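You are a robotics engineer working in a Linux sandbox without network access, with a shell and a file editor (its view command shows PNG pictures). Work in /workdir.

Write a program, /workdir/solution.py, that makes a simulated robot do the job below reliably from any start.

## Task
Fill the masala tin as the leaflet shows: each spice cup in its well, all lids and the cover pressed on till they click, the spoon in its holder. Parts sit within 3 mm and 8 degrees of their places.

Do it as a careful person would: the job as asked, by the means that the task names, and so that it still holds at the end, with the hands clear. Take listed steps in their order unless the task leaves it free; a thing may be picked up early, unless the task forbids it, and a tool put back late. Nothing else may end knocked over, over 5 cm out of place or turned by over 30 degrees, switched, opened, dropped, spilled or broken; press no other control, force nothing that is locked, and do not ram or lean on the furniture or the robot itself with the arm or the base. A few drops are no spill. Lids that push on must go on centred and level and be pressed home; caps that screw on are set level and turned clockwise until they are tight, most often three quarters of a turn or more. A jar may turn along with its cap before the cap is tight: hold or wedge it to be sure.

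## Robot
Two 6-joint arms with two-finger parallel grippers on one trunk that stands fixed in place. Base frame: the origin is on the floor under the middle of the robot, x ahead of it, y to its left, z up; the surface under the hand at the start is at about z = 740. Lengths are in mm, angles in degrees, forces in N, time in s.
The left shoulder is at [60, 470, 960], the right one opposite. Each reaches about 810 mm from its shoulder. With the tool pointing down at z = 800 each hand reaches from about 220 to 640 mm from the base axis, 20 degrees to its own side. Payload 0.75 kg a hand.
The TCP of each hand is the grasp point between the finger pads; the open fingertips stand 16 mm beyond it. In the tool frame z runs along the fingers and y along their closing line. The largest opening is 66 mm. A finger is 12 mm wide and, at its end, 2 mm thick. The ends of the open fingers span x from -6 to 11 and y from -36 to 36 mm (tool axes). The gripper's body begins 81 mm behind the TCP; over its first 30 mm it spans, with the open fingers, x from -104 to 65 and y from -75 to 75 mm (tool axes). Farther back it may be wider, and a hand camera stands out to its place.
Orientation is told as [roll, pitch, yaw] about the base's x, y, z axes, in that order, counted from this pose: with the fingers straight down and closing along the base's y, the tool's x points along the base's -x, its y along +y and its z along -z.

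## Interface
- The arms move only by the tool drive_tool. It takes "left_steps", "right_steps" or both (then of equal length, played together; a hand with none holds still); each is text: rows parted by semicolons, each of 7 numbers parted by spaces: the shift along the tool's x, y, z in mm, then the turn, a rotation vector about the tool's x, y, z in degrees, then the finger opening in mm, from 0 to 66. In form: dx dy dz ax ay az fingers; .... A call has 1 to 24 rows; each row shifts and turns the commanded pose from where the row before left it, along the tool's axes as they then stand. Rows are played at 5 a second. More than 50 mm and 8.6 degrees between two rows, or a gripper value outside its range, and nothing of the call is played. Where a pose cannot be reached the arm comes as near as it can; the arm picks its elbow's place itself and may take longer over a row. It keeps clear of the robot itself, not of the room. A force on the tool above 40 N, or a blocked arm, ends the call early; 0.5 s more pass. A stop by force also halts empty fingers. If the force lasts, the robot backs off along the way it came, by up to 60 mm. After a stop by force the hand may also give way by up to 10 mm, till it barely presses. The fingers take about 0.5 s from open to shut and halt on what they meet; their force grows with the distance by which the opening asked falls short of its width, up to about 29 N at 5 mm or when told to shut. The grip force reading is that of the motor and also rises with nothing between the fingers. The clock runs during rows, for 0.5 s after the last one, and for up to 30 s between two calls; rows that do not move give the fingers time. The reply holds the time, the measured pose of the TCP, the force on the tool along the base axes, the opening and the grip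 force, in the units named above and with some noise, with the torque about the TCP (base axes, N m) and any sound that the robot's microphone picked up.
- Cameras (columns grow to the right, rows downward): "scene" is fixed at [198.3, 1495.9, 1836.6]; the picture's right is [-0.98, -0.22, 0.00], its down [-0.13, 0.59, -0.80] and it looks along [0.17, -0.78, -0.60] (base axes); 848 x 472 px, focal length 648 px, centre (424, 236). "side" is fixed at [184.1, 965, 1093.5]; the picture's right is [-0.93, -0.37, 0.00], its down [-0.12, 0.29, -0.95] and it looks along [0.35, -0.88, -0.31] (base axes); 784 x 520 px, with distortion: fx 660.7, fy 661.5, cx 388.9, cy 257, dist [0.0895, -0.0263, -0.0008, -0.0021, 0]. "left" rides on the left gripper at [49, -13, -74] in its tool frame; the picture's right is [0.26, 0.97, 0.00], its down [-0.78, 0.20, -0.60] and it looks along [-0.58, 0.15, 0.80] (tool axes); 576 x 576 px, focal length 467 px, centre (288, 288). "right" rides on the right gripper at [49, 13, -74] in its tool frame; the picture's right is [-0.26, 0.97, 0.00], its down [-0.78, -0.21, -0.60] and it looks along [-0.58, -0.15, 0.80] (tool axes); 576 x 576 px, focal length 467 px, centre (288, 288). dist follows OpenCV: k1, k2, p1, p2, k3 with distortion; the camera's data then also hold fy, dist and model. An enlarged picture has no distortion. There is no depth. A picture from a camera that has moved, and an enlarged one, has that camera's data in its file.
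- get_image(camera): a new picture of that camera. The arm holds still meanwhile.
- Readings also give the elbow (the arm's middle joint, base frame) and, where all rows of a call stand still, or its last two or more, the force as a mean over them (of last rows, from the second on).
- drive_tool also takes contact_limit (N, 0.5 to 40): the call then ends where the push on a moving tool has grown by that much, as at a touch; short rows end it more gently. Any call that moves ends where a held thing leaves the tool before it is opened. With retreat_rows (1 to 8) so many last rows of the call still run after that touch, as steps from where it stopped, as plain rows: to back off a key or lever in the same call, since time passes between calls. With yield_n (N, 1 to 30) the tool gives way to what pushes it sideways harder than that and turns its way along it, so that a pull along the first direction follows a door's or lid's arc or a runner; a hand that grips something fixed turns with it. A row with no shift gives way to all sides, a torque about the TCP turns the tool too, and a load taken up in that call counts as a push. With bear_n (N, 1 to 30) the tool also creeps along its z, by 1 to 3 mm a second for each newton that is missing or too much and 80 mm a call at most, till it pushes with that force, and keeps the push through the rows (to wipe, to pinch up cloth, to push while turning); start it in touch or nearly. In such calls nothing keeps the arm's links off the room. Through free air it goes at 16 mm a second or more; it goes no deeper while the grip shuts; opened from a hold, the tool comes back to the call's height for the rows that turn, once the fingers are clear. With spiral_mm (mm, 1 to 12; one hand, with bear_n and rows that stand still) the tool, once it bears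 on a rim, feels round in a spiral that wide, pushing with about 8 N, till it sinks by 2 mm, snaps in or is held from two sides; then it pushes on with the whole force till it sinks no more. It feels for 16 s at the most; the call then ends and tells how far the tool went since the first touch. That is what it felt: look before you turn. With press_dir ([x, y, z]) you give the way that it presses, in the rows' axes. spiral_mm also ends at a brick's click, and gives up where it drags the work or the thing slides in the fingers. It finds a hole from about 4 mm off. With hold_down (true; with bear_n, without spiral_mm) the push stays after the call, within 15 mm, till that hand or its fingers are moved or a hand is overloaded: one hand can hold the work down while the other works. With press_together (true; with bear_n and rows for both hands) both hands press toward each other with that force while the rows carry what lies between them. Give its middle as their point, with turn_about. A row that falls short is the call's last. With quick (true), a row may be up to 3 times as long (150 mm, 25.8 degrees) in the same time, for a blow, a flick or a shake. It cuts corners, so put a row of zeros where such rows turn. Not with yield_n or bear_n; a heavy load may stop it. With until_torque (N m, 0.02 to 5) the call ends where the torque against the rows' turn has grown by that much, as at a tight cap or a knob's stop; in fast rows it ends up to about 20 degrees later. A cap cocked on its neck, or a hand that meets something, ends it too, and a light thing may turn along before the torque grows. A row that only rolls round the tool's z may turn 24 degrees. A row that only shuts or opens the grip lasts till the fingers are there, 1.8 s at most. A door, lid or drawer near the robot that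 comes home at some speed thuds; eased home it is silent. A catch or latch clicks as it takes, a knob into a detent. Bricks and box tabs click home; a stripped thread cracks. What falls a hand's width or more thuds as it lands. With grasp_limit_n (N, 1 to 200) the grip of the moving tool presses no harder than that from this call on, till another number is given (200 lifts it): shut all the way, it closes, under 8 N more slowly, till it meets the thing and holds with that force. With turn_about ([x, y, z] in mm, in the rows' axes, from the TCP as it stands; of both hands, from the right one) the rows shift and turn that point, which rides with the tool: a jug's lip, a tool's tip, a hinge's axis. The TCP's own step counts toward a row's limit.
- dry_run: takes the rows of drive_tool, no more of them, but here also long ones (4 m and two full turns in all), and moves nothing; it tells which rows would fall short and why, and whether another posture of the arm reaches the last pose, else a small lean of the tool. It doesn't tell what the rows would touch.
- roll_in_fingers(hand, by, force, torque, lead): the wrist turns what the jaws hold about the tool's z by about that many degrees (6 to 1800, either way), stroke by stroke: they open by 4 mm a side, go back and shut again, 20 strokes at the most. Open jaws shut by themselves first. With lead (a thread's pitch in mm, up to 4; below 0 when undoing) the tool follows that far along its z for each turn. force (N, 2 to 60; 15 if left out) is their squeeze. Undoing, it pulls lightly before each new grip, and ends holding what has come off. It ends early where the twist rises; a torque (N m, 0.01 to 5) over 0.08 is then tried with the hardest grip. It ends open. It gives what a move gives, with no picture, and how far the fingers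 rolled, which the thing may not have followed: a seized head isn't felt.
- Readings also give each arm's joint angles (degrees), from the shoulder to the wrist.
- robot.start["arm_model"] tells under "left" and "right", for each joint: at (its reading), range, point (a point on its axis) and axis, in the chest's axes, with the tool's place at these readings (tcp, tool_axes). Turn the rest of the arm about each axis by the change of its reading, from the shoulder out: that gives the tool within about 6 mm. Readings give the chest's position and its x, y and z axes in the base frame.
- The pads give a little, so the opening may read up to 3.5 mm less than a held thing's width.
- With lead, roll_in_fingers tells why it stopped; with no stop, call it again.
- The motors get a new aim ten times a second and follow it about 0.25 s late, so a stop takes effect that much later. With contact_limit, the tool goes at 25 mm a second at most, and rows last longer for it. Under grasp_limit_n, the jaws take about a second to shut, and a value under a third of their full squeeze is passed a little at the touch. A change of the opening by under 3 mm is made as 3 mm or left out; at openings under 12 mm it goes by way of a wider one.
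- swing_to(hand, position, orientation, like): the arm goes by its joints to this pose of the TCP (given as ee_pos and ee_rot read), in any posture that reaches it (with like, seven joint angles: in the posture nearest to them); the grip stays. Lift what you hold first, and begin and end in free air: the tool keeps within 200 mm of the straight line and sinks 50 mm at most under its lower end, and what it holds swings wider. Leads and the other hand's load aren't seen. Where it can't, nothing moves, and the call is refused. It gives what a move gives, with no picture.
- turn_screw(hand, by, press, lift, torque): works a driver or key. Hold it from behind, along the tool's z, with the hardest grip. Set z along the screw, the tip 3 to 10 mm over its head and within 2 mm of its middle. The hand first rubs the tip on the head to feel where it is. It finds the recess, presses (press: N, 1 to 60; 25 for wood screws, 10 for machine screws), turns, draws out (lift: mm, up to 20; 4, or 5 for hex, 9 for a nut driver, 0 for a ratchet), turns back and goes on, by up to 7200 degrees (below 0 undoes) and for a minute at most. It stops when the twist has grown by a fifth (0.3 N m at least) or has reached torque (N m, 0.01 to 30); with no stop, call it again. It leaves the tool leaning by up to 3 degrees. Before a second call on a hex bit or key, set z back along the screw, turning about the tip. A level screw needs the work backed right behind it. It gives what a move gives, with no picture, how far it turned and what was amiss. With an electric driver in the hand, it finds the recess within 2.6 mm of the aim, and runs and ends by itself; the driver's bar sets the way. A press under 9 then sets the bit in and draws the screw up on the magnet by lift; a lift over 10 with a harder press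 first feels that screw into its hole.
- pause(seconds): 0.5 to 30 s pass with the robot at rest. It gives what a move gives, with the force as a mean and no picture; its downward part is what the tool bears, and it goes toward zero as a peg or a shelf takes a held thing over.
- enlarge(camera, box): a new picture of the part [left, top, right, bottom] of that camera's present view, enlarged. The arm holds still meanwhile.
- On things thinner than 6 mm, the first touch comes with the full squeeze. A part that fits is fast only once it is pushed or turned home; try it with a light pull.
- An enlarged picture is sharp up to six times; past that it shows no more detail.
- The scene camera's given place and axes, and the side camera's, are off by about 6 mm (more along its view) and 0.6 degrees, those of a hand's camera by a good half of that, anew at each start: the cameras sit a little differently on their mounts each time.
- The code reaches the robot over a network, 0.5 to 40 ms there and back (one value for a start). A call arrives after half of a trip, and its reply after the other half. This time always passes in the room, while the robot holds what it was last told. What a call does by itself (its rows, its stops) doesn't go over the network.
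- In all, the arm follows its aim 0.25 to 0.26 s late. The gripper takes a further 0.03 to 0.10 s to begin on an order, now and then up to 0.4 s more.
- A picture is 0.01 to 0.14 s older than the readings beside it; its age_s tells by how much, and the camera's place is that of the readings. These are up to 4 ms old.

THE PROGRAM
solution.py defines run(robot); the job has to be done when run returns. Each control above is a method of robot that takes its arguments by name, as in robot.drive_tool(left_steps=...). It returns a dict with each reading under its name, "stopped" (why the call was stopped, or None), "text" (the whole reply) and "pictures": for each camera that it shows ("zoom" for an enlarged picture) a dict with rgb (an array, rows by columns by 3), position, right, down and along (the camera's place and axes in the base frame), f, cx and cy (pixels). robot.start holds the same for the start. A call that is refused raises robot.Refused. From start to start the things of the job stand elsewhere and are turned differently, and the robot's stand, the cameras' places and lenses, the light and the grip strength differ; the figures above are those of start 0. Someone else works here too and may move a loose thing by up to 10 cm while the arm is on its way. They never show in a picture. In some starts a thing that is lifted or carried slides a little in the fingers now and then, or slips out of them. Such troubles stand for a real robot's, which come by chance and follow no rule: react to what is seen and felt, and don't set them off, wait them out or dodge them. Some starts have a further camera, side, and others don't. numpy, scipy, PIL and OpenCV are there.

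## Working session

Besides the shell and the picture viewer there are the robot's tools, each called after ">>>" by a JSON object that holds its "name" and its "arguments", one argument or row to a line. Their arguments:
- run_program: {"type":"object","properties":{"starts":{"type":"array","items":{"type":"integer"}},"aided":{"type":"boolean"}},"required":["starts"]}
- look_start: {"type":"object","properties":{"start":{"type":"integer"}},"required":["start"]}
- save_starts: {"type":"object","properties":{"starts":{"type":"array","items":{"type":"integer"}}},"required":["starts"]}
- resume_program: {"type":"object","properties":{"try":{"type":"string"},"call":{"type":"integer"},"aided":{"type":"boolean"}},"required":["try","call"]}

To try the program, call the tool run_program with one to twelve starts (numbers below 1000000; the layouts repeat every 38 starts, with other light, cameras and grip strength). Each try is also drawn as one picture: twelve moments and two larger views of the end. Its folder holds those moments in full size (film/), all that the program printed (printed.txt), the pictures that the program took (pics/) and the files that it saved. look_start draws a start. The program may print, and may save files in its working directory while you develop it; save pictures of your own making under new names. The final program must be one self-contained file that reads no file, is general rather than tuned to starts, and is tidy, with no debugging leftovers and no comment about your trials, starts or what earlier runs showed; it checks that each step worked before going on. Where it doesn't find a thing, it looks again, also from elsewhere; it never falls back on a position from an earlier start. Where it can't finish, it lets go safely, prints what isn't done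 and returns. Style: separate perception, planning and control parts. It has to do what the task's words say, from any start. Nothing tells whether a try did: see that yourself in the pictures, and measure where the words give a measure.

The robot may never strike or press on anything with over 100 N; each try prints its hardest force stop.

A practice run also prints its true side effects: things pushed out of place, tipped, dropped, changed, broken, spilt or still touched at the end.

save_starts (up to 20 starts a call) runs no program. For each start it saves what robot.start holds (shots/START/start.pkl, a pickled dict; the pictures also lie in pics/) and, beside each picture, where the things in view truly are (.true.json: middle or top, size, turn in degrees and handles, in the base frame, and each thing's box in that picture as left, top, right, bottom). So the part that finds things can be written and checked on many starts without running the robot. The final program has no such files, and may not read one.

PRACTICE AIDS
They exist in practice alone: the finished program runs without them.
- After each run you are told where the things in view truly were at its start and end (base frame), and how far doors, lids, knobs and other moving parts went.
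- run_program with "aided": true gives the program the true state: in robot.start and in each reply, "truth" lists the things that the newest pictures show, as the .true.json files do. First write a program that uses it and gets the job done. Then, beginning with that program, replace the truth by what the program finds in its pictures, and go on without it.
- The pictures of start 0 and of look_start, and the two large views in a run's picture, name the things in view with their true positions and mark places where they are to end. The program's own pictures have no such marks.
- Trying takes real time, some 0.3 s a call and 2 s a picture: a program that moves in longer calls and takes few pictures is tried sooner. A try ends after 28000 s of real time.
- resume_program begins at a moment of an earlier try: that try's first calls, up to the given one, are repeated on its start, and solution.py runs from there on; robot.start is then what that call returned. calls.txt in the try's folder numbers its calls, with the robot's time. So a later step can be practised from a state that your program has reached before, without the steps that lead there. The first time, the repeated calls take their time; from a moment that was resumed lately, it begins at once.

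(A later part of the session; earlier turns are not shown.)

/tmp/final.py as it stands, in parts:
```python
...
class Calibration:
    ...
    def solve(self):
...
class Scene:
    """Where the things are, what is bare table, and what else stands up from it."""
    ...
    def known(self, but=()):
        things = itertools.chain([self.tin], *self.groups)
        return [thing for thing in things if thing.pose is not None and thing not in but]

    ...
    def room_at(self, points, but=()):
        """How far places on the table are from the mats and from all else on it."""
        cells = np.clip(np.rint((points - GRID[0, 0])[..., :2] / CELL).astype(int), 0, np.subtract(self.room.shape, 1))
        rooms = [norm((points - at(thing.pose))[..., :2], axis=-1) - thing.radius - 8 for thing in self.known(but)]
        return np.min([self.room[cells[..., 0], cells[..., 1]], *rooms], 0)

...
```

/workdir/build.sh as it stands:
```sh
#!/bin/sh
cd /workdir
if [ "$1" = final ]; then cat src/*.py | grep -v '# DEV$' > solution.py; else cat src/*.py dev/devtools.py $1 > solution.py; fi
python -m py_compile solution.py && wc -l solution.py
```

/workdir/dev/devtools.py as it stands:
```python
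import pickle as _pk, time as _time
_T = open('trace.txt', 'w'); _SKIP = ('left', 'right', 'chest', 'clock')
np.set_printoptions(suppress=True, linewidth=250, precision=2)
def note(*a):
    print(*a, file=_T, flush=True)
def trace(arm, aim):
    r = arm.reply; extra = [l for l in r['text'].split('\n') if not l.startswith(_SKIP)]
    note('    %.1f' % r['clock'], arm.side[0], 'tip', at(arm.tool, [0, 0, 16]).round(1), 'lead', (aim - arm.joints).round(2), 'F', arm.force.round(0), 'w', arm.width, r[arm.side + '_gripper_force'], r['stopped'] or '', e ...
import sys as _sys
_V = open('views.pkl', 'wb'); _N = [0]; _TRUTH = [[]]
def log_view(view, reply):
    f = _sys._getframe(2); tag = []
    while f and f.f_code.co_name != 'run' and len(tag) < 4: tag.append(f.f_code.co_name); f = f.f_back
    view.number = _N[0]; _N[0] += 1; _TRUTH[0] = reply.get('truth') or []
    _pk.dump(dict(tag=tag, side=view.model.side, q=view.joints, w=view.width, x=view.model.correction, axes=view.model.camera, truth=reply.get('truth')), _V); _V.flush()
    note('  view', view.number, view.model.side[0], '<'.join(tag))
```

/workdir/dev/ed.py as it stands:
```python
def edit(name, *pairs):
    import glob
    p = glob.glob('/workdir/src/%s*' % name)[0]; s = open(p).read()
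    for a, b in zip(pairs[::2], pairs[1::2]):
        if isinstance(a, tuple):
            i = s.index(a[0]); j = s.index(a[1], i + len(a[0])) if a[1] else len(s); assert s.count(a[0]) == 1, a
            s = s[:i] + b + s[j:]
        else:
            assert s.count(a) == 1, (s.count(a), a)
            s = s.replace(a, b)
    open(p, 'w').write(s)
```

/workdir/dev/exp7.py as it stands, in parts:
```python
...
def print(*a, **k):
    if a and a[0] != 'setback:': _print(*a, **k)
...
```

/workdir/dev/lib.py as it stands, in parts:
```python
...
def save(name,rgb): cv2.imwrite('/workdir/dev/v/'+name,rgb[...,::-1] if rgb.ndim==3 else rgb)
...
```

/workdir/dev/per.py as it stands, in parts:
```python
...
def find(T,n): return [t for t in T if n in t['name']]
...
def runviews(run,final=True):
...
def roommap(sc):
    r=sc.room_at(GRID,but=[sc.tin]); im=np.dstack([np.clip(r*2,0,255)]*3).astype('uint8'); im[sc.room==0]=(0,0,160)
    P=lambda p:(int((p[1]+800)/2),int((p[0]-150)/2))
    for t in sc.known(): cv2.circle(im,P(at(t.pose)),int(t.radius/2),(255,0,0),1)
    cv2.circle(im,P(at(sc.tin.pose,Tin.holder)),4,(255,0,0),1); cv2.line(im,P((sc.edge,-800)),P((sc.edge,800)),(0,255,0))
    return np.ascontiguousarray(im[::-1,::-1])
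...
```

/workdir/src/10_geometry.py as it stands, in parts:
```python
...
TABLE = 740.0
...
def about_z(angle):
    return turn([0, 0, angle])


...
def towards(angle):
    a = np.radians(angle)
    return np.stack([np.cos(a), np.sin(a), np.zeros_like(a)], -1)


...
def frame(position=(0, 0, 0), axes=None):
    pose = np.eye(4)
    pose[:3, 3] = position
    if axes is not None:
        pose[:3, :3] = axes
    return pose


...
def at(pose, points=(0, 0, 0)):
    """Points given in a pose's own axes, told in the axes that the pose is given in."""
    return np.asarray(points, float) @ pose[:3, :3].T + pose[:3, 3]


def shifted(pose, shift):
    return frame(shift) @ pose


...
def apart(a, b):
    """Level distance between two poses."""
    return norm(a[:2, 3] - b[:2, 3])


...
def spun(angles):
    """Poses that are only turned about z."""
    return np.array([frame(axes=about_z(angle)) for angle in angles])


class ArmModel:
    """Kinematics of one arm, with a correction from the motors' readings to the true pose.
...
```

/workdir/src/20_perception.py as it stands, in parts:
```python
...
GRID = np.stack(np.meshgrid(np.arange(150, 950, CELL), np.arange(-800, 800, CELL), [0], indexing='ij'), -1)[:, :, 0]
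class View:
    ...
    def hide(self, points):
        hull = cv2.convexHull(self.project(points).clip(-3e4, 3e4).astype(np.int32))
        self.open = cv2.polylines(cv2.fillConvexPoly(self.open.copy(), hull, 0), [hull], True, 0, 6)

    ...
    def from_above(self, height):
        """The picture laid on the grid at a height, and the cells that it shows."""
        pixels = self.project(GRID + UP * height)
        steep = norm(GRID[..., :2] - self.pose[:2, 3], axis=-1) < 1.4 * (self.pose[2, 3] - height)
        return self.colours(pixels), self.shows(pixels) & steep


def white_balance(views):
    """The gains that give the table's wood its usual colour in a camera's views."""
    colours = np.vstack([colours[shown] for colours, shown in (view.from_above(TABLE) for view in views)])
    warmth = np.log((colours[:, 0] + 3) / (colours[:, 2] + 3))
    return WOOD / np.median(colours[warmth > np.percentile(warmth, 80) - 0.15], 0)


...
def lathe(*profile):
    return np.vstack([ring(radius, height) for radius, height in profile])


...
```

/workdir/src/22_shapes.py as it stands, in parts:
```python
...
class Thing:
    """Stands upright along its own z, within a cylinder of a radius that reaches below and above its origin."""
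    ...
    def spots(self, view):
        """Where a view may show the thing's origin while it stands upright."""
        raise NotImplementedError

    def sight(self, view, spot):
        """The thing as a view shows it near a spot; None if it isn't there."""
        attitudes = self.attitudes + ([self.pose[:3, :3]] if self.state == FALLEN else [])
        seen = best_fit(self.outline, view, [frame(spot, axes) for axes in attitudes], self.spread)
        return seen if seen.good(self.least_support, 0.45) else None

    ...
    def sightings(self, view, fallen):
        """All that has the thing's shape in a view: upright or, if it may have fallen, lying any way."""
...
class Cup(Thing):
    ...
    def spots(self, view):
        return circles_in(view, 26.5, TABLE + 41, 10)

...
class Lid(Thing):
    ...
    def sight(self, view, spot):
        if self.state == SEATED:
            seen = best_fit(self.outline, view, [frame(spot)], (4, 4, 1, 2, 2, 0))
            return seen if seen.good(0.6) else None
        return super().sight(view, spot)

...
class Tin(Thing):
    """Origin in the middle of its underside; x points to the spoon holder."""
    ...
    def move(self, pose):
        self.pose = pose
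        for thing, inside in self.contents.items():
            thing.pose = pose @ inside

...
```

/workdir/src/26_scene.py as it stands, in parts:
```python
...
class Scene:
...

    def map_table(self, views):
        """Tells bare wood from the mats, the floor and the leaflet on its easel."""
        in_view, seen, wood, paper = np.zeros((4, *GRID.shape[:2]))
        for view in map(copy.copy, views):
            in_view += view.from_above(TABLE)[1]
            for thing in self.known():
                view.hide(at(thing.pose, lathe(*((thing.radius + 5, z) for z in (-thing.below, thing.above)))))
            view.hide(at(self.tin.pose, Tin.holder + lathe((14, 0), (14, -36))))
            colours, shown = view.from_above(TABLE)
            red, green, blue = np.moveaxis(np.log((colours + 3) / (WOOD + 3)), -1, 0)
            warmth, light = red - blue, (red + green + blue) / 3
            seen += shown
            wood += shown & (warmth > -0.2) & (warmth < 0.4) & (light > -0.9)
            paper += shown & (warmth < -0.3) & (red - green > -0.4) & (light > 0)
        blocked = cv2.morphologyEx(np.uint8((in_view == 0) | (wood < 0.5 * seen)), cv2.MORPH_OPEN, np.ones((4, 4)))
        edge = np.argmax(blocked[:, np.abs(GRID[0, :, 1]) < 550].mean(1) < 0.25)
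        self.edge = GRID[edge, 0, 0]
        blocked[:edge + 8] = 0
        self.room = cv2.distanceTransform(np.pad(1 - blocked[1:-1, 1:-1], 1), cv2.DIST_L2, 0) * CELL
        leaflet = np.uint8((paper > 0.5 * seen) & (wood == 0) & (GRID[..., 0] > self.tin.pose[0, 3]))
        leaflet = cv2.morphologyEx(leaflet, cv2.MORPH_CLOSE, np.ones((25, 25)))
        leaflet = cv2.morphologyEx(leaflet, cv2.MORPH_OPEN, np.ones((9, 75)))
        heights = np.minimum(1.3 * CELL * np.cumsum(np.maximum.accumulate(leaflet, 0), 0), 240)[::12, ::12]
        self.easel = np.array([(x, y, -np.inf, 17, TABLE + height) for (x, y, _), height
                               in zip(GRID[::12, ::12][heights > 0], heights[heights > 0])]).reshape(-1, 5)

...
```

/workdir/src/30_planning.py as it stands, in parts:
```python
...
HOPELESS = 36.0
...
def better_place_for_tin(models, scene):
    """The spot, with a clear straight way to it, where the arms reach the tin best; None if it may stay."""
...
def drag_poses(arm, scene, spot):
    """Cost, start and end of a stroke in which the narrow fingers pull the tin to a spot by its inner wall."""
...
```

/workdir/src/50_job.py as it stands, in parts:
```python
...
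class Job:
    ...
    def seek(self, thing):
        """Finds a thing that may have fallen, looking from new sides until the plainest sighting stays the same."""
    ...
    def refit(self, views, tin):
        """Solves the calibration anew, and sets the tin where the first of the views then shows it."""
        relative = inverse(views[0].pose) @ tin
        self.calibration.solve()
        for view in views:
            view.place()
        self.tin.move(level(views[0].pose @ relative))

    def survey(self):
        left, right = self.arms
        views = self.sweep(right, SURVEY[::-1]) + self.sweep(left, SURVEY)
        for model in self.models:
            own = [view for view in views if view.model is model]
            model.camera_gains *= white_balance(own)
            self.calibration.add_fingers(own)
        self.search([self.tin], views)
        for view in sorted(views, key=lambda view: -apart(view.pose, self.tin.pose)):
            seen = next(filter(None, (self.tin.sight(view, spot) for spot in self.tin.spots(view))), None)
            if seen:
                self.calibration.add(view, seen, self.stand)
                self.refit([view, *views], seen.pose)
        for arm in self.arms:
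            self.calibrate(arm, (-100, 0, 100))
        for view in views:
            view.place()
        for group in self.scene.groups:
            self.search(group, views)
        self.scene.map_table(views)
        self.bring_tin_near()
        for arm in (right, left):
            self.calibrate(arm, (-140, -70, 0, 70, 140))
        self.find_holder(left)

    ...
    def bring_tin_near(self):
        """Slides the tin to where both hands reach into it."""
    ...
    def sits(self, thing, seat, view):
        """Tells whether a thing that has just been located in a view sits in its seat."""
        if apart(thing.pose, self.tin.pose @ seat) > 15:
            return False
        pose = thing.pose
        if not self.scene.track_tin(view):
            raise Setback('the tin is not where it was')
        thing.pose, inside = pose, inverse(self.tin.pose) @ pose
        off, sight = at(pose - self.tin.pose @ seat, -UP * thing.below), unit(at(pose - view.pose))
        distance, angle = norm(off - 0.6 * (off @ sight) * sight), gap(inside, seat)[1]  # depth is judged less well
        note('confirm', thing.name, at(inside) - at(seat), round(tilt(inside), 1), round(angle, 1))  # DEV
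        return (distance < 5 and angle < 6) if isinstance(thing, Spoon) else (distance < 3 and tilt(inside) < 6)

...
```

View /workdir/dev/v/z.png

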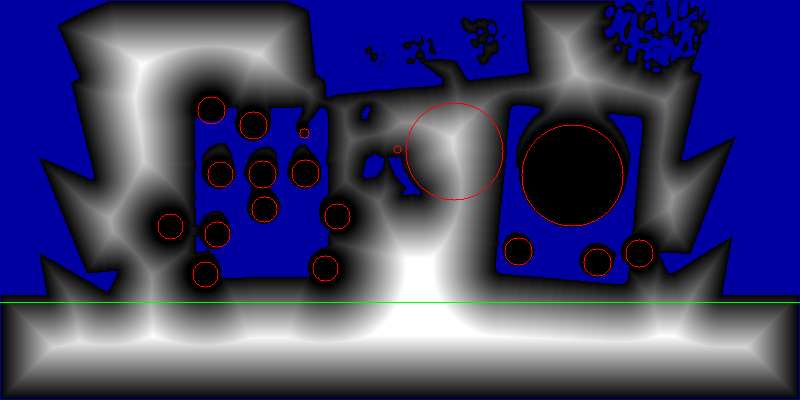

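```bash
cd /workdir/dev && python - <<'EOF'
from ed import edit
edit('26', '''        in_view, seen, wood, paper = np.zeros((4, *GRID.shape[:2]))
        for view in map(copy.copy, views):
            in_view += view.from_above(TABLE)[1]
            for thing in self.known():
                view.hide(at(thing.pose, lathe(*((thing.radius + 5, z) for z in (-thing.below, thing.above)))))
            view.hide(at(self.tin.pose, Tin.holder + lathe((14, 0), (14, -36))))
''', '''        in_view, seen, wood, paper = np.zeros((4, *GRID.shape[:2]))
        hulls = self.hulls(views)
        for view in map(copy.copy, views):
            in_view += view.from_above(TABLE)[1]
            for hull in hulls:
                view.hide(hull)
''', '''    def map_table(self, views):
''', '''    def hulls(self, views):
        """Bodies that enclose the things of the job, and the tin also where it stood in some earlier views."""
        tins = [self.tin.pose] + [seen.pose for view in views for seen in self.tin.sightings(view, False)]
        places = [(thing, thing.pose) for thing in self.known(but=[self.tin])] + [(self.tin, pose) for pose in tins]
        holders = [pose @ turned for pose in tins for turned in spun(range(0, 360, 60))]
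        return ([at(pose, lathe(*((thing.radius + 5, z) for z in (-thing.below, thing.above)))) for thing, pose in places]
                + [at(pose, Tin.holder + lathe((14, 0), (14, -36))) for pose in holders])

    def map_table(self, views):
''')
edit('26', '''        return ([at(pose, lathe(*((thing.radius + 5, z) for z in (-thing.below, thing.above)))) for thing, pose in places]
                + [at(pose, Tin.holder + lathe((14, 0), (14, -36))) for pose in holders])
''', '''        hulls = [at(pose, lathe((thing.radius + 5, -thing.below), (thing.radius + 5, thing.above)))
                 for thing, pose in places]
        return hulls + [at(pose, Tin.holder + lathe((14, 0), (14, -36))) for pose in holders]
''')
edit('50', '''            seen = next(filter(None, (self.tin.sight(view, spot) for spot in self.tin.spots(view))), None)
            if seen:
''', '''            for seen in self.tin.sightings(view, False)[:1]:
''', '''        self.calibration.solve()
''', '''        self.calibration.solve()
        Thing.sightings.cache_clear()
''', "(distance < 5 and angle < 6)", "(distance < 5 and angle < 5)")
EOF
cat > t.py <<'EOF'
from per import *
import per,types
per.note=lambda *a:None
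V=runviews('030_start177'); S=[V[i] for i in range(10)]
g={s:white_balance([v for v in S if v.model.side==s]) for s in ('left','right')}
for v in S: v.model.camera_gains=g[v.model.side]
print([(i,find(V.rec[i]['truth'],'round')[0]['centre']) for i in range(13,17)])
sc=Scene(); [sc.find(gr,S) for gr in [[sc.tin]]+sc.groups]
p0=sc.tin.pose
arms=[types.SimpleNamespace(model=ArmModel(s),joints=np.array([17,-14,104,0,105,0.]),side=s) for s in ('left','right')]; models=[a.model for a in arms]
sc.tin.pose=frame([646,-110,740],about_z(88)); sc.map_table(S)
save('z.png',roommap(sc))
for p in ([646,-110],[660,-60],[660,0],[640,40],[560,-110],[520,-105],[600,-115],[665,-120],[540,30]):
    sc.tin.pose=frame([*p,740],about_z(88))
    for k in range(2):
        spot=better_place_for_tin(models,sc)
        print(p,spot, spot is not None and [round(drag_poses(a,sc,spot)[0],1) for a in arms])
        if spot is None: break
        sc.tin.pose=frame(spot,about_z(88))
EOF
python t.py; grep -A12 "view 13 " ../runs/030_start177/trace.txt | cut -c1-140
```

```text
[(13, [590.0, -47.0, 772.0]), (14, [640.0, -106.0, 772.0]), (15, [640.0, -106.0, 772.0]), (16, [640.0, -106.0, 772.0])]
[646, -110] [446. -12. 740.] [np.float64(inf), np.float64(1.5)]
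[646, -110] None False
[660, -60] [446. -40. 740.] [np.float64(inf), np.float64(2.4)]
[660, -60] None False
[660, 0] [450. -68. 740.] [np.float64(inf), np.float64(3.8)]
[660, 0] [446.  -8. 740.] [np.float64(0.7), np.float64(1.5)]
[640, 40] [446. -68. 740.] [np.float64(2.3), np.float64(8.4)]
[640, 40] [446.  -8. 740.] [np.float64(0.6), np.float64(1.7)]
[560, -110] [446.  -8. 740.] [np.float64(3.8), np.float64(0.5)]
[560, -110] None False
[520, -105] [446.  -8. 740.] [np.float64(2.3), np.float64(0.8)]
[520, -105] None False
[600, -115] [446.  -8. 740.] [np.float64(inf), np.float64(0.9)]
[600, -115] None False
[665, -120] [446.  -8. 740.] [np.float64(inf), np.float64(1.6)]
[665, -120] None False
[540, 30] [446.  -8. 740.] [np.float64(0.9), np.float64(1.2)]
[540, 30] None False
  view 13 r look_at<calibrate<survey<persist
  tin 0.73 0.78 [596.7  -57.09 747.42] 88.2 0.6
calibration [ 2.4  3.1  2.7  0.3 -0.   0.1 -0.2  0.3 -0.1 -0.7  0.7 -0.4 -3.1  3.   4.3  0.2 -0.2 -0.2 -2.4 -3.1  4.8 -0.1  0.3  0.2  0.3  0
    61.4 r tip [541.2 -95.7 886.8] lead [-0.2  -2.15 -0.43  0.22 -0.03  0.2 ] F [-1. -0. -3.] w 66.0 0.0  
  view 14 r look_at<calibrate<survey<persist
  tin 0.19 0.88 [605.84 -51.54 744.48] 91.0 1.9
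  tin again (np.float64(0.72), np.float64(0.69), array([ 643.56, -108.97,  739.49]), np.float64(88.3))
calibration [ 2.3  2.2  2.7  0.3 -0.   0.1 -0.3  0.3 -0.1 -0.7  0.7 -0.4 -3.1  3.   4.3  0.2 -0.2 -0.2 -2.3 -2.2  3.4 -0.3  0.3  0.1  0.2 -0
    66.8 r tip [ 631.6 -129.1  915.3] lead [-0.13 -1.08  0.04  0.26 -0.52  0.05] F [-10.  -4.  -2.] w 66.0 0.0  
  view 15 r look_at<calibrate<survey<persist
  tin 0.7 0.82 [ 645.52 -108.69  741.92] 88.4 0.4
calibration [ 2.4  1.5  2.7  0.3 -0.   0.2 -0.3  0.3 -0.1 -0.7  0.7 -0.4 -3.1  3.   4.3  0.2 -0.2 -0.2 -2.4 -1.5  2.3 -0.1  0.5  0.1  0.2 -0
  find cardamom cup 4 [531. 269. 781.]
```

View /workdir/dev/v/z.png

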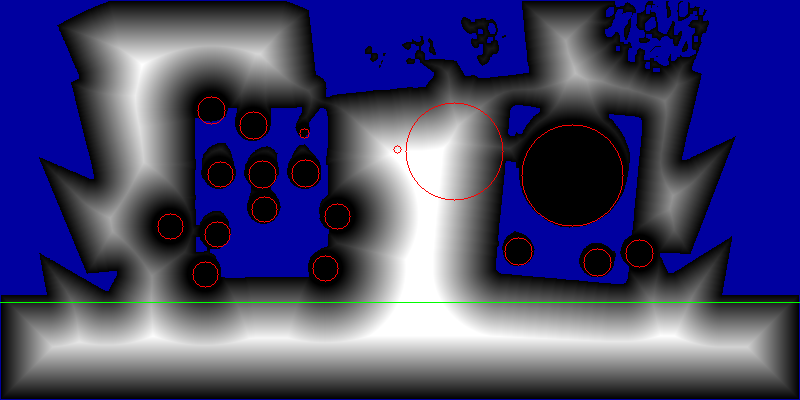

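```bash
cd /workdir/dev && python - <<'EOF'
from ed import edit
edit('50', '''        if spot is None or any(isinstance(thing, Lid) for thing in self.tin.contents):
''', '''        if spot is None:
''', '''        if not np.isfinite(cost):
            return
        before = self.tin.pose
''', '''        if cost > HOPELESS / 3:
            return
        before = self.tin.pose
''', '''            sits = self.sits(thing, seat, self.seek(thing))
            arm, _''', '''            sits = self.sits(thing, seat, self.seek(thing))
            self.bring_tin_near()
            arm, _''')
edit('30', '''    """The spot, with a clear straight way to it, where the arms reach the tin best; None if it may stay."""
''', '''    """The spot, with a clear straight way to it, where the arms reach the open tin best; None if it is to stay."""
    along = [scene.tin, *(thing for thing in scene.tin.contents if thing is not scene.cover)]
    if any(apart(thing.pose, scene.tin.pose) < Tin.radius for thing in scene.known(but=along)):
        return None
''', '''    along = [scene.tin, *scene.tin.contents]
''', '')
EOF
cat > exp9.py <<'EOF'

_install = Job.install; _rng = []; _count = [0]
def _moving_install(self, thing, well=0):
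    global better_place_for_tin
    if not _rng:
        _rng.append(np.random.default_rng(int(abs(self.arms[0].robot.start['left_ee_pos'][0]) * 10)))
        _rng.append({int(_rng[0].integers(0, 7)), int(_rng[0].integers(7, 14)), int(_rng[0].integers(14, 16))})
    rng = _rng[0]; tin = self.tin; k = _count[0]; _count[0] += 1
    if k in _rng[1]:
        before = tin.pose
        for _ in range(500):
            d = towards(rng.uniform(0, 360)) * rng.uniform(35, 100)
            if min(self.scene.room_at(at(before) + d * t, but=[tin, *tin.contents]) for t in (0.5, 1)) > 104 and at(before)[0] + d[0] > self.scene.edge + 90: break
        if k == 15: tin.move(shifted(before, -d))
        else:
            old = better_place_for_tin; better_place_for_tin = lambda *a: at(before) + d
            self.bring_tin_near(); better_place_for_tin = old
            note('TEST MOVED', at(before), at(tin.pose)); tin.move(before); self.scene.holder_known = True
        print('moved', k, d.round())
    _install(self, thing, well)
Job.install = _moving_install
EOF
cd .. && ./build.sh dev/exp9.py
```

```text
1914 solution.py
```

>>> {"name": "run_program", "arguments": {
  "starts": [177,180,194,198,200,210,211,214],
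  "aided": true
}}

```text
start 177: the program ran to its end; ended at 1136 s after 407 calls; force stops 0; side effects: db chilli is still touched; picture: runs/031_start177/film.png
truly, at the start (base frame, mm): round spice tin middle [590.0, -47.0, 772.0], turned 89.0 degrees; cardamom cup middle [526.0, 262.0, 766.0], turned -96.0 degrees; turmeric cup middle [408.0, 142.0, 766.0], turned 123.0 degrees; chilli cup middle [597.0, 350.0, 766.0], turned -90.0 degrees; rock salt cup middle [478.0, 357.0, 766.0], turned -169.0 degrees; mustard seed cup middle [514.0, 119.0, 763.0], turned -82.0 degrees; rose petal cup middle [398.0, 382.0, 766.0], turned -100.0 degrees; cumin cup middle [495.0, 450.0, 758.0], turned 43.0 degrees; brass spice spoon middle [681.0, 180.0, 787.0], turned -90.0 degrees; clear cup lid middle [597.0, 265.0, 759.0], turned 90.0 degrees; clear cup lid middle [597.0, 180.0, 759.0], turned 90.0 degrees; clear cup lid middle [726.0, 365.0, 758.0], turned 74.0 degrees; clear cup lid middle [693.0, 282.0, 759.0], turned -107.0 degrees; clear cup lid middle [436.0, -242.0, 759.0], turned -29.0 degrees; clear cup lid middle [413.0, -398.0, 759.0], turned 157.0 degrees; clear cup lid middle [431.0, -482.0, 755.0], turned -49.0 degrees
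truly, at the end (base frame, mm): round spice tin middle [516.0, -25.0, 772.0], turned 83.0 degrees; cardamom cup middle [515.0, -39.0, 762.0], turned -80.0 degrees; turmeric cup middle [408.0, 142.0, 766.0], turned 123.0 degrees; chilli cup middle [275.0, 405.0, 1052.0], turned -21.0 degrees; rock salt cup middle [477.0, -87.0, 762.0], turned -20.0 degrees; mustard seed cup middle [514.0, 119.0, 763.0], turned -82.0 degrees; rose petal cup middle [398.0, 382.0, 766.0], turned -100.0 degrees; cumin cup middle [495.0, 450.0, 758.0], turned 43.0 degrees; brass spice spoon middle [681.0, 180.0, 787.0], turned -90.0 degrees; clear cup lid middle [597.0, 265.0, 759.0], turned 90.0 degrees; clear cup lid middle [597.0, 180.0, 759.0], turned 90.0 degrees; clear cup lid middle [726.0, 365.0, 758.0], turned 74.0 degrees; clear cup lid middle [693.0, 282.0, 759.0], turned -107.0 degrees; clear cup lid middle [436.0, -242.0, 759.0], turned -29.0 degrees; clear cup lid middle [413.0, -398.0, 759.0], turned 157.0 degrees; clear cup lid middle [431.0, -482.0, 755.0], turned -49.0 degrees
moved 2 [71. 19.  0.]
setback: the tin is not where it was
setback: the tin had been moved
setback: the chilli cup is not where it was
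setback: the chilli cup was not found
setback: the chilli cup was not found
setback: the chilli cup was not found
setback: the chilli cup was not found
setback: the chilli cup was not found
setback: the chilli cup was not found
Giving up: the chilli cup was not found
Not done: chilli cup, turmeric cup, cumin cup, rose petal cup, mustard cup, lid, lid, lid, lid, lid, lid, lid, cover, spoon

start 180: the program crashed; ended at 1322 s after 745 calls; force stops 0; side effects: db cover is still touched; picture: runs/031_start180/film.png
truly, at the start (base frame, mm): round spice tin middle [581.0, 62.0, 772.0], turned -95.0 degrees; cardamom cup middle [564.0, 372.0, 766.0], turned 71.0 degrees; turmeric cup middle [383.0, 258.0, 765.0], turned -97.0 degrees; chilli cup middle [597.0, 450.0, 766.0], turned -90.0 degrees; rock salt cup middle [408.0, 549.0, 758.0], turned 148.0 degrees; mustard seed cup middle [489.0, 227.0, 764.0], turned -8.0 degrees; rose petal cup middle [397.0, 417.0, 766.0], turned 145.0 degrees; cumin cup middle [707.0, 543.0, 758.0], turned -110.0 degrees; brass spice spoon middle [681.0, 280.0, 787.0], turned -90.0 degrees; clear cup lid middle [507.0, 538.0, 751.0], turned -57.0 degrees; clear cup lid middle [596.0, 251.0, 759.0], turned -64.0 degrees; clear cup lid middle [735.0, 450.0, 756.0], turned -61.0 degrees; clear cup lid middle [696.0, 348.0, 759.0], turned 89.0 degrees; clear cup lid middle [378.0, -90.0, 758.0], turned 101.0 degrees; clear cup lid middle [428.0, -274.0, 759.0], turned -69.0 degrees; clear cup lid middle [429.0, -386.0, 751.0], turned -174.0 degrees
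truly, at the end (base frame, mm): round spice tin middle [514.0, 94.0, 772.0], turned -96.0 degrees; cardamom cup middle [515.0, 107.0, 762.0], turned 14.0 degrees; turmeric cup middle [541.0, 51.0, 762.0], turned 28.0 degrees; chilli cup middle [577.0, 101.0, 762.0], turned 161.0 degrees; rock salt cup middle [551.0, 156.0, 762.0], turned -3.0 degrees; mustard seed cup middle [491.0, 163.0, 762.0], turned -163.0 degrees; rose petal cup middle [454.0, 113.0, 762.0], turned 96.0 degrees; cumin cup middle [479.0, 58.0, 762.0], turned 120.0 degrees; brass spice spoon middle [681.0, 280.0, 787.0], turned -90.0 degrees; clear cup lid middle [491.0, 163.0, 785.0], turned -151.0 degrees; clear cup lid middle [551.0, 156.0, 785.0], turned -172.0 degrees; clear cup lid middle [541.0, 51.0, 785.0], turned -28.0 degrees; clear cup lid middle [577.0, 101.0, 785.0], turned 53.0 degrees; clear cup lid middle [515.0, 107.0, 785.0], turned 135.0 degrees; clear cup lid middle [479.0, 58.0, 785.0], turned 0.0 degrees; clear cup lid middle [454.0, 113.0, 785.0], turned -179.0 degrees
t the tool; the commanded pose is now the measured one
setback: the left arm was stopped: stopped in row 6 (left hand): the held thing left the tool; the commanded pose is now the measured one
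moved 5 [90. 11.  0.]
setback: the tin is not where it was
moved 8 [85. -2.  0.]
setback: the tin is not where it was
setback: the lid needs another grip
moved 14 [78. 42.  0.]
setback: the tin is not where it was
setback: the tin had been moved
setback: the cover is not where it was
setback: the cover was not made out
Traceback (most recent call last):
  File "solution.py", line 1874, in run
    step()
    ~~~~^^
  File "solution.py", line 1858, in fill
    self.install(scene.cover)
    ~~~~~~~~~~~~^^^^^^^^^^^^^
  File "solution.py", line 1913, in _moving_install
    _install(self, thing, well)
    ~~~~~~~~^^^^^^^^^^^^^^^^^^^
  File "solution.py", line 1846, in install
    self.persist(self.try_to_install, thing, self.tin.seat(thing, well))
    ~~~~~~~~~~~~^^^^^^^^^^^^^^^^^^^^^^^^^^^^^^^^^^^^^^^^^^^^^^^^^^^^^^^^
  File "solution.py", line 1837, in persist
    return step(*arguments)
  File "solution.py", line 1812, in try_to_install
    self.fetch(thing, seat)
    ~~~~~~~~~~^^^^^^^^^^^^^
  File "solution.py", line 1791, in fetch
    sits = self.sits(thing, seat, self.seek(thing))
                                  ~~~~~~~~~^^^^^^^
  File "solution.py", line 1542, in seek
    views += [self.look_at(arm, before[0], thing.close, 28, roll=roll) for roll in rolls]
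              ~~~~~~~~~~~~^^^^^^^^^^^^^^^^^^^^^^^^^^^^^^^^^^^^^^^^^^^^
  File "solution.py", line 1479, in look_at
    costs += lift_needed(self.scene, tools, self.spheres(arm)) + norm(tools[:, :3, 3] - point, axis=1) / 500
             ~~~~~~~~~~~^^^^^^^^^^^^^^^^^^^^^^^^^^^^^^^^^^^^^^
  File "solution.py", line 1196, in lift_needed
    for column_x, column_y, _, outer, top in scene.easel[scene.easel[:, 0] < x.max() + 100]:
                                                                             ~~~~~^^
ValueError: zero-size array to reduction operation maximum which has no identity

start 194: the program ran to its end; ended at 936 s after 710 calls; force stops 0; side effects: none; picture: runs/031_start194/film.png
truly, at the start (base frame, mm): round spice tin middle [572.0, 44.0, 772.0], turned -88.0 degrees; cardamom cup middle [513.0, 365.0, 766.0], turned -90.0 degrees; turmeric cup middle [429.0, 238.0, 766.0], turned -91.0 degrees; chilli cup middle [524.0, 548.0, 758.0], turned 153.0 degrees; rock salt cup middle [437.0, 502.0, 765.0], turned 107.0 degrees; mustard seed cup middle [513.0, 280.0, 766.0], turned -90.0 degrees; rose petal cup middle [429.0, 365.0, 766.0], turned -90.0 degrees; cumin cup middle [658.0, 550.0, 758.0], turned 9.0 degrees; brass spice spoon middle [681.0, 280.0, 787.0], turned -90.0 degrees; clear cup lid middle [525.0, 442.0, 759.0], turned 10.0 degrees; clear cup lid middle [605.0, 263.0, 759.0], turned 89.0 degrees; clear cup lid middle [630.0, 448.0, 759.0], turned -91.0 degrees; clear cup lid middle [657.0, 365.0, 759.0], turned 60.0 degrees; clear cup lid middle [445.0, -152.0, 759.0], turned 74.0 degrees; clear cup lid middle [431.0, -234.0, 759.0], turned 93.0 degrees; clear cup lid middle [401.0, -316.0, 759.0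], turned 121.0 degrees
truly, at the end (base frame, mm): round spice tin middle [446.0, 30.0, 772.0], turned -81.0 degrees; cardamom cup middle [444.0, 43.0, 762.0], turned -126.0 degrees; turmeric cup middle [483.0, -4.0, 762.0], turned -147.0 degrees; chilli cup middle [506.0, 53.0, 762.0], turned 45.0 degrees; rock salt cup middle [467.0, 100.0, 762.0], turned -111.0 degrees; mustard seed cup middle [406.0, 91.0, 762.0], turned 168.0 degrees; rose petal cup middle [384.0, 34.0, 762.0], turned -110.0 degrees; cumin cup middle [422.0, -14.0, 762.0], turned -174.0 degrees; brass spice spoon middle [525.0, 592.0, 744.0], turned -147.0 degrees; clear cup lid middle [406.0, 91.0, 785.0], turned 8.0 degrees; clear cup lid middle [444.0, 43.0, 785.0], turned 38.0 degrees; clear cup lid middle [467.0, 100.0, 785.0], turned -169.0 degrees; clear cup lid middle [506.0, 53.0, 785.0], turned 34.0 degrees; clear cup lid middle [384.0, 34.0, 785.0], turned -8.0 degrees; clear cup lid middle [422.0, -14.0, 785.0], turned 21.0 degrees; clear cup lid middle [483.0, -4.0, 785.0], turned -123.0 degrees
moved 3 [48. 11.  0.]
setback: the tin is not where it was
moved 9 [40. 45.  0.]
setback: the tin is not where it was
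setback: the cover is no longer under the hand
moved 15 [ 16. -39.   0.]
setback: the tin is not where it was
setback: the spoon holder was not found
setback: the spoon holder was not found
setback: the spoon holder was not found
setback: the spoon holder was not found
setback: the spoon holder was not found
setback: the spoon holder was not found
setback: the spoon holder was not found
setback: the spoon holder was not found
Giving up: the spoon holder was not found
Not done: spoon

start 198: the program ran to its end; ended at 1093 s after 716 calls; force stops 0; side effects: none; picture: runs/031_start198/film.png
truly, at the start (base frame, mm): round spice tin middle [547.0, -105.0, 772.0], turned -179.0 degrees; cardamom cup middle [421.0, 295.0, 766.0], turned 102.0 degrees; turmeric cup middle [379.0, 130.0, 766.0], turned -90.0 degrees; chilli cup middle [558.0, 276.0, 766.0], turned 174.0 degrees; rock salt cup middle [636.0, 390.0, 758.0], turned -177.0 degrees; mustard seed cup middle [461.0, 147.0, 766.0], turned -168.0 degrees; rose petal cup middle [379.0, 215.0, 766.0], turned -90.0 degrees; cumin cup middle [530.0, 391.0, 758.0], turned -155.0 degrees; brass spice spoon middle [631.0, 130.0, 787.0], turned -90.0 degrees; clear cup lid middle [376.0, 388.0, 751.0], turned 10.0 degrees; clear cup lid middle [547.0, 130.0, 759.0], turned 90.0 degrees; clear cup lid middle [631.0, 300.0, 759.0], turned 90.0 degrees; clear cup lid middle [631.0, 215.0, 759.0], turned 90.0 degrees; clear cup lid middle [357.0, -270.0, 759.0], turned -23.0 degrees; clear cup lid middle [361.0, -388.0, 759.0], turned 157.0 degrees; clear cup lid middle [364.0, -479.0, 759.0], turned -153.0 degrees
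truly, at the end (base frame, mm): round spice tin middle [409.0, -86.0, 772.0], turned 179.0 degrees; cardamom cup middle [422.0, -86.0, 762.0], turned 114.0 degrees; turmeric cup middle [369.0, -115.0, 762.0], turned 13.0 degrees; chilli cup middle [421.0, -147.0, 762.0], turned 57.0 degrees; rock salt cup middle [475.0, -118.0, 762.0], turned -169.0 degrees; mustard seed cup middle [476.0, -56.0, 762.0], turned 115.0 degrees; rose petal cup middle [424.0, -24.0, 762.0], turned -140.0 degrees; cumin cup middle [370.0, -54.0, 762.0], turned -168.0 degrees; brass spice spoon middle [306.0, -83.0, 787.0], turned 179.0 degrees; clear cup lid middle [370.0, -54.0, 785.0], turned -50.0 degrees; clear cup lid middle [424.0, -24.0, 785.0], turned 6.0 degrees; clear cup lid middle [422.0, -86.0, 785.0], turned 159.0 degrees; clear cup lid middle [476.0, -56.0, 785.0], turned 142.0 degrees; clear cup lid middle [369.0, -115.0, 785.0], turned -32.0 degrees; clear cup lid middle [421.0, -147.0, 785.0], turned -124.0 degrees; clear cup lid middle [475.0, -118.0, 785.0], turned -24.0 degrees
moved 3 [ 49. -45.   0.]
setback: the tin is not where it was
setback: the tin had been moved
setback: the turmeric cup is not where it was
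moved 7 [ 68. -18.   0.]
setback: the tin is not where it was
setback: the lid needs another grip
moved 14 [ 28. -66.   0.]
setback: the tin is not where it was
setback: the fingers do not hold the spoon
setback: the spoon is not home
The tin is filled and closed.

start 200: the program ran to its end; ended at 811 s after 595 calls; force stops 0; side effects: none; picture: runs/031_start200/film.png
truly, at the start (base frame, mm): round spice tin middle [514.0, 26.0, 772.0], turned 104.0 degrees; cardamom cup middle [413.0, 315.0, 766.0], turned -90.0 degrees; turmeric cup middle [299.0, 239.0, 766.0], turned 114.0 degrees; chilli cup middle [544.0, 492.0, 758.0], turned -125.0 degrees; rock salt cup middle [321.0, 430.0, 766.0], turned 17.0 degrees; mustard seed cup middle [383.0, 220.0, 766.0], turned 1.0 degrees; rose petal cup middle [329.0, 315.0, 766.0], turned -90.0 degrees; cumin cup middle [437.0, 407.0, 766.0], turned 24.0 degrees; brass spice spoon middle [581.0, 230.0, 787.0], turned -90.0 degrees; clear cup lid middle [497.0, 315.0, 759.0], turned 90.0 degrees; clear cup lid middle [497.0, 230.0, 759.0], turned 90.0 degrees; clear cup lid middle [694.0, 338.0, 751.0], turned 98.0 degrees; clear cup lid middle [706.0, 425.0, 751.0], turned 99.0 degrees; clear cup lid middle [285.0, -176.0, 758.0], turned -98.0 degrees; clear cup lid middle [329.0, -275.0, 759.0], turned 90.0 degrees; clear cup lid middle [299.0, -413.0, 757.0], turned 94.0 degrees
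truly, at the end (base frame, mm): round spice tin middle [344.0, -2.0, 772.0], turned 108.0 degrees; cardamom cup middle [348.0, -14.0, 762.0], turned -85.0 degrees; turmeric cup middle [303.0, 27.0, 762.0], turned 56.0 degrees; chilli cup middle [290.0, -33.0, 762.0], turned 124.0 degrees; rock salt cup middle [336.0, -74.0, 762.0], turned 94.0 degrees; mustard seed cup middle [395.0, -56.0, 762.0], turned 140.0 degrees; rose petal cup middle [407.0, 5.0, 762.0], turned 157.0 degrees; cumin cup middle [362.0, 45.0, 762.0], turned -32.0 degrees; brass spice spoon middle [312.0, 96.0, 787.0], turned 107.0 degrees; clear cup lid middle [362.0, 45.0, 785.0], turned -3.0 degrees; clear cup lid middle [348.0, -14.0, 785.0], turned 69.0 degrees; clear cup lid middle [303.0, 27.0, 785.0], turned -48.0 degrees; clear cup lid middle [290.0, -33.0, 785.0], turned -14.0 degrees; clear cup lid middle [407.0, 5.0, 785.0], turned 74.0 degrees; clear cup lid middle [336.0, -74.0, 785.0], turned 134.0 degrees; clear cup lid middle [395.0, -56.0, 785.0], turned -103.0 degrees
moved 2 [ 74. -50.   0.]
setback: the tin is not where it was
moved 7 [ -1. -41.   0.]
setback: the tin is not where it was
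moved 15 [66. 27.  0.]
setback: the tin is not where it was
The tin is filled and closed.

start 210: the program ran to its end; ended at 916 s after 706 calls; force stops 0; side effects: none; picture: runs/031_start210/film.png
truly, at the start (base frame, mm): round spice tin middle [515.0, -6.0, 772.0], turned -7.0 degrees; cardamom cup middle [463.0, 265.0, 766.0], turned -90.0 degrees; turmeric cup middle [379.0, 180.0, 766.0], turned -90.0 degrees; chilli cup middle [637.0, 451.0, 758.0], turned -101.0 degrees; rock salt cup middle [379.0, 350.0, 766.0], turned -90.0 degrees; mustard seed cup middle [463.0, 180.0, 766.0], turned -90.0 degrees; rose petal cup middle [379.0, 265.0, 766.0], turned -90.0 degrees; cumin cup middle [505.0, 342.0, 766.0], turned -1.0 degrees; brass spice spoon middle [631.0, 180.0, 787.0], turned -90.0 degrees; clear cup lid middle [381.0, 439.0, 751.0], turned -173.0 degrees; clear cup lid middle [547.0, 180.0, 759.0], turned 90.0 degrees; clear cup lid middle [656.0, 350.0, 759.0], turned -178.0 degrees; clear cup lid middle [631.0, 265.0, 759.0], turned 90.0 degrees; clear cup lid middle [404.0, -191.0, 758.0], turned -152.0 degrees; clear cup lid middle [379.0, -325.0, 759.0], turned 90.0 degrees; clear cup lid middle [336.0, -413.0, 758.0], turned -90.0 degrees
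truly, at the end (base frame, mm): round spice tin middle [477.0, 19.0, 772.0], turned -4.0 degrees; cardamom cup middle [463.0, 20.0, 762.0], turned -83.0 degrees; turmeric cup middle [519.0, 46.0, 762.0], turned -139.0 degrees; chilli cup middle [468.0, 81.0, 762.0], turned 53.0 degrees; rock salt cup middle [412.0, 55.0, 762.0], turned 173.0 degrees; mustard seed cup middle [408.0, -7.0, 762.0], turned -159.0 degrees; rose petal cup middle [459.0, -42.0, 762.0], turned 18.0 degrees; cumin cup middle [514.0, -15.0, 762.0], turned 95.0 degrees; brass spice spoon middle [580.0, 11.0, 787.0], turned -4.0 degrees; clear cup lid middle [408.0, -7.0, 785.0], turned -123.0 degrees; clear cup lid middle [412.0, 55.0, 785.0], turned -47.0 degrees; clear cup lid middle [468.0, 81.0, 785.0], turned 117.0 degrees; clear cup lid middle [463.0, 20.0, 785.0], turned 32.0 degrees; clear cup lid middle [459.0, -42.0, 785.0], turned -162.0 degrees; clear cup lid middle [514.0, -15.0, 785.0], turned -164.0 degrees; clear cup lid middle [519.0, 46.0, 785.0], turned 69.0 degrees
moved 2 [ 28. -77.   0.]
setback: the tin is not where it was
moved 9 [ 22. -34.   0.]
setback: the tin is not where it was
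moved 14 [56. 30.  0.]
setback: the cover did not click
setback: the tin is not where it was
setback: the spoon holder was not found
The tin is filled and closed.

start 211: the program ran to its end; ended at 1103 s after 520 calls; force stops 1, the hardest at 40 N; side effects: db mustard is still touched; picture: runs/031_start211/film.png
truly, at the start (base frame, mm): round spice tin middle [521.0, -118.0, 772.0], turned 5.0 degrees; cardamom cup middle [484.0, 330.0, 766.0], turned -137.0 degrees; turmeric cup middle [282.0, 71.0, 763.0], turned -29.0 degrees; chilli cup middle [589.0, 397.0, 758.0], turned 107.0 degrees; rock salt cup middle [321.0, 383.0, 758.0], turned 112.0 degrees; mustard seed cup middle [384.0, 113.0, 766.0], turned 19.0 degrees; rose petal cup middle [352.0, 193.0, 766.0], turned 84.0 degrees; cumin cup middle [324.0, 291.0, 766.0], turned 111.0 degrees; brass spice spoon middle [581.0, 130.0, 787.0], turned -90.0 degrees; clear cup lid middle [497.0, 215.0, 759.0], turned 90.0 degrees; clear cup lid middle [497.0, 130.0, 759.0], turned 90.0 degrees; clear cup lid middle [581.0, 300.0, 759.0], turned 90.0 degrees; clear cup lid middle [672.0, 219.0, 751.0], turned 123.0 degrees; clear cup lid middle [320.0, -255.0, 759.0], turned 128.0 degrees; clear cup lid middle [283.0, -369.0, 757.0], turned 17.0 degrees; clear cup lid middle [313.0, -512.0, 757.0], turned 35.0 degrees
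truly, at the end (base frame, mm): round spice tin middle [365.0, -56.0, 772.0], turned 2.0 degrees; cardamom cup middle [615.0, -217.0, 767.0], turned -123.0 degrees; turmeric cup middle [537.0, -178.0, 767.0], turned 12.0 degrees; chilli cup middle [513.0, -76.0, 758.0], turned 178.0 degrees; rock salt cup middle [298.0, -27.0, 762.0], turned 98.0 degrees; mustard seed cup middle [275.0, 406.0, 1053.0], turned 108.0 degrees; rose petal cup middle [543.0, -118.0, 770.0], turned -98.0 degrees; cumin cup middle [561.0, -252.0, 775.0], turned -149.0 degrees; brass spice spoon middle [581.0, 130.0, 787.0], turned -90.0 degrees; clear cup lid middle [497.0, 215.0, 759.0], turned 90.0 degrees; clear cup lid middle [497.0, 130.0, 759.0], turned 90.0 degrees; clear cup lid middle [581.0, 300.0, 759.0], turned 90.0 degrees; clear cup lid middle [672.0, 219.0, 751.0], turned 123.0 degrees; clear cup lid middle [320.0, -255.0, 759.0], turned 128.0 degrees; clear cup lid middle [283.0, -369.0, 757.0], turned 17.0 degrees; clear cup lid middle [313.0, -512.0, 757.0], turned 35.0 degrees
moved 6 [  4. -43.   0.]
setback: the tin is not where it was
setback: the tin had been moved
setback: the mustard cup is not where it was
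setback: the mustard cup needs another grip
setback: the mustard cup needs another grip
setback: the right arm was stopped: stopped in row 13 (right hand): the held thing left the tool; the commanded pose is now the measured one
setback: the mustard cup needs another grip
setback: the mustard cup needs another grip
setback: the right arm was stopped: stopped in row 2 (right hand): the force on the tool passed its limit at 40 N (the readings are from after the stop); the commanded pose is now the measured one
Giving up: the right arm was stopped: stopped in row 2 (right hand): the force on the tool passed its limit at 40 N (the readings are from after the stop); the commanded pose is now the measured one
Not done: mustard cup, lid, lid, lid, lid, lid, lid, lid, cover, spoon

start 214: the program ran to its end; ended at 1239 s after 502 calls; force stops 0; side effects: db rose is still touched; picture: runs/031_start214/film.png
truly, at the start (base frame, mm): round spice tin middle [501.0, -150.0, 772.0], turned -175.0 degrees; cardamom cup middle [458.0, 166.0, 766.0], turned -89.0 degrees; turmeric cup middle [319.0, 42.0, 766.0], turned -58.0 degrees; chilli cup middle [497.0, 250.0, 766.0], turned -90.0 degrees; rock salt cup middle [319.0, 309.0, 763.0], turned -163.0 degrees; mustard seed cup middle [413.0, 80.0, 766.0], turned -90.0 degrees; rose petal cup middle [315.0, 188.0, 766.0], turned -3.0 degrees; cumin cup middle [413.0, 250.0, 766.0], turned -90.0 degrees; brass spice spoon middle [581.0, 80.0, 787.0], turned -90.0 degrees; clear cup lid middle [528.0, 354.0, 751.0], turned -38.0 degrees; clear cup lid middle [487.0, 31.0, 758.0], turned -171.0 degrees; clear cup lid middle [583.0, 218.0, 759.0], turned -88.0 degrees; clear cup lid middle [638.0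, 136.0, 755.0], turned -18.0 degrees; clear cup lid middle [315.0, -307.0, 759.0], turned 108.0 degrees; clear cup lid middle [325.0, -403.0, 759.0], turned -179.0 degrees; clear cup lid middle [307.0, -549.0, 759.0], turned -72.0 degrees
truly, at the end (base frame, mm): round spice tin middle [370.0, -84.0, 772.0], turned -173.0 degrees; cardamom cup middle [382.0, -82.0, 762.0], turned -81.0 degrees; turmeric cup middle [333.0, -119.0, 762.0], turned -164.0 degrees; chilli cup middle [391.0, -143.0, 762.0], turned -32.0 degrees; rock salt cup middle [548.0, -224.0, 767.0], turned 39.0 degrees; mustard seed cup middle [413.0, 80.0, 766.0], turned -90.0 degrees; rose petal cup middle [271.0, 404.0, 1053.0], turned -10.0 degrees; cumin cup middle [326.0, -58.0, 762.0], turned -107.0 degrees; brass spice spoon middle [581.0, 80.0, 787.0], turned -90.0 degrees; clear cup lid middle [528.0, 354.0, 751.0], turned -38.0 degrees; clear cup lid middle [487.0, 31.0, 758.0], turned -171.0 degrees; clear cup lid middle [583.0, 218.0, 759.0], turned -88.0 degrees; clear cup lid middle [638.0, 136.0, 755.0], turned -18.0 degrees; clear cup lid middle [315.0, -307.0, 759.0], turned 108.0 degrees; clear cup lid middle [325.0, -403.0, 759.0], turned -179.0 degrees; clear cup lid middle [307.0, -549.0, 759.0], turned -72.0 degrees
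moved 5 [ 41. -16.   0.]
setback: the tin is not where it was
setback: the tin had been moved
setback: the rose petal cup is not where it was
setback: the rose petal cup was not found
setback: the rose petal cup needs another grip
setback: the rose petal cup was not found
setback: the rose petal cup was not found
setback: the rose petal cup was not found
setback: the rose petal cup was not found
Giving up: the rose petal cup was not found
Not done: rose petal cup, mustard cup, lid, lid, lid, lid, lid, lid, lid, cover, spoon
```

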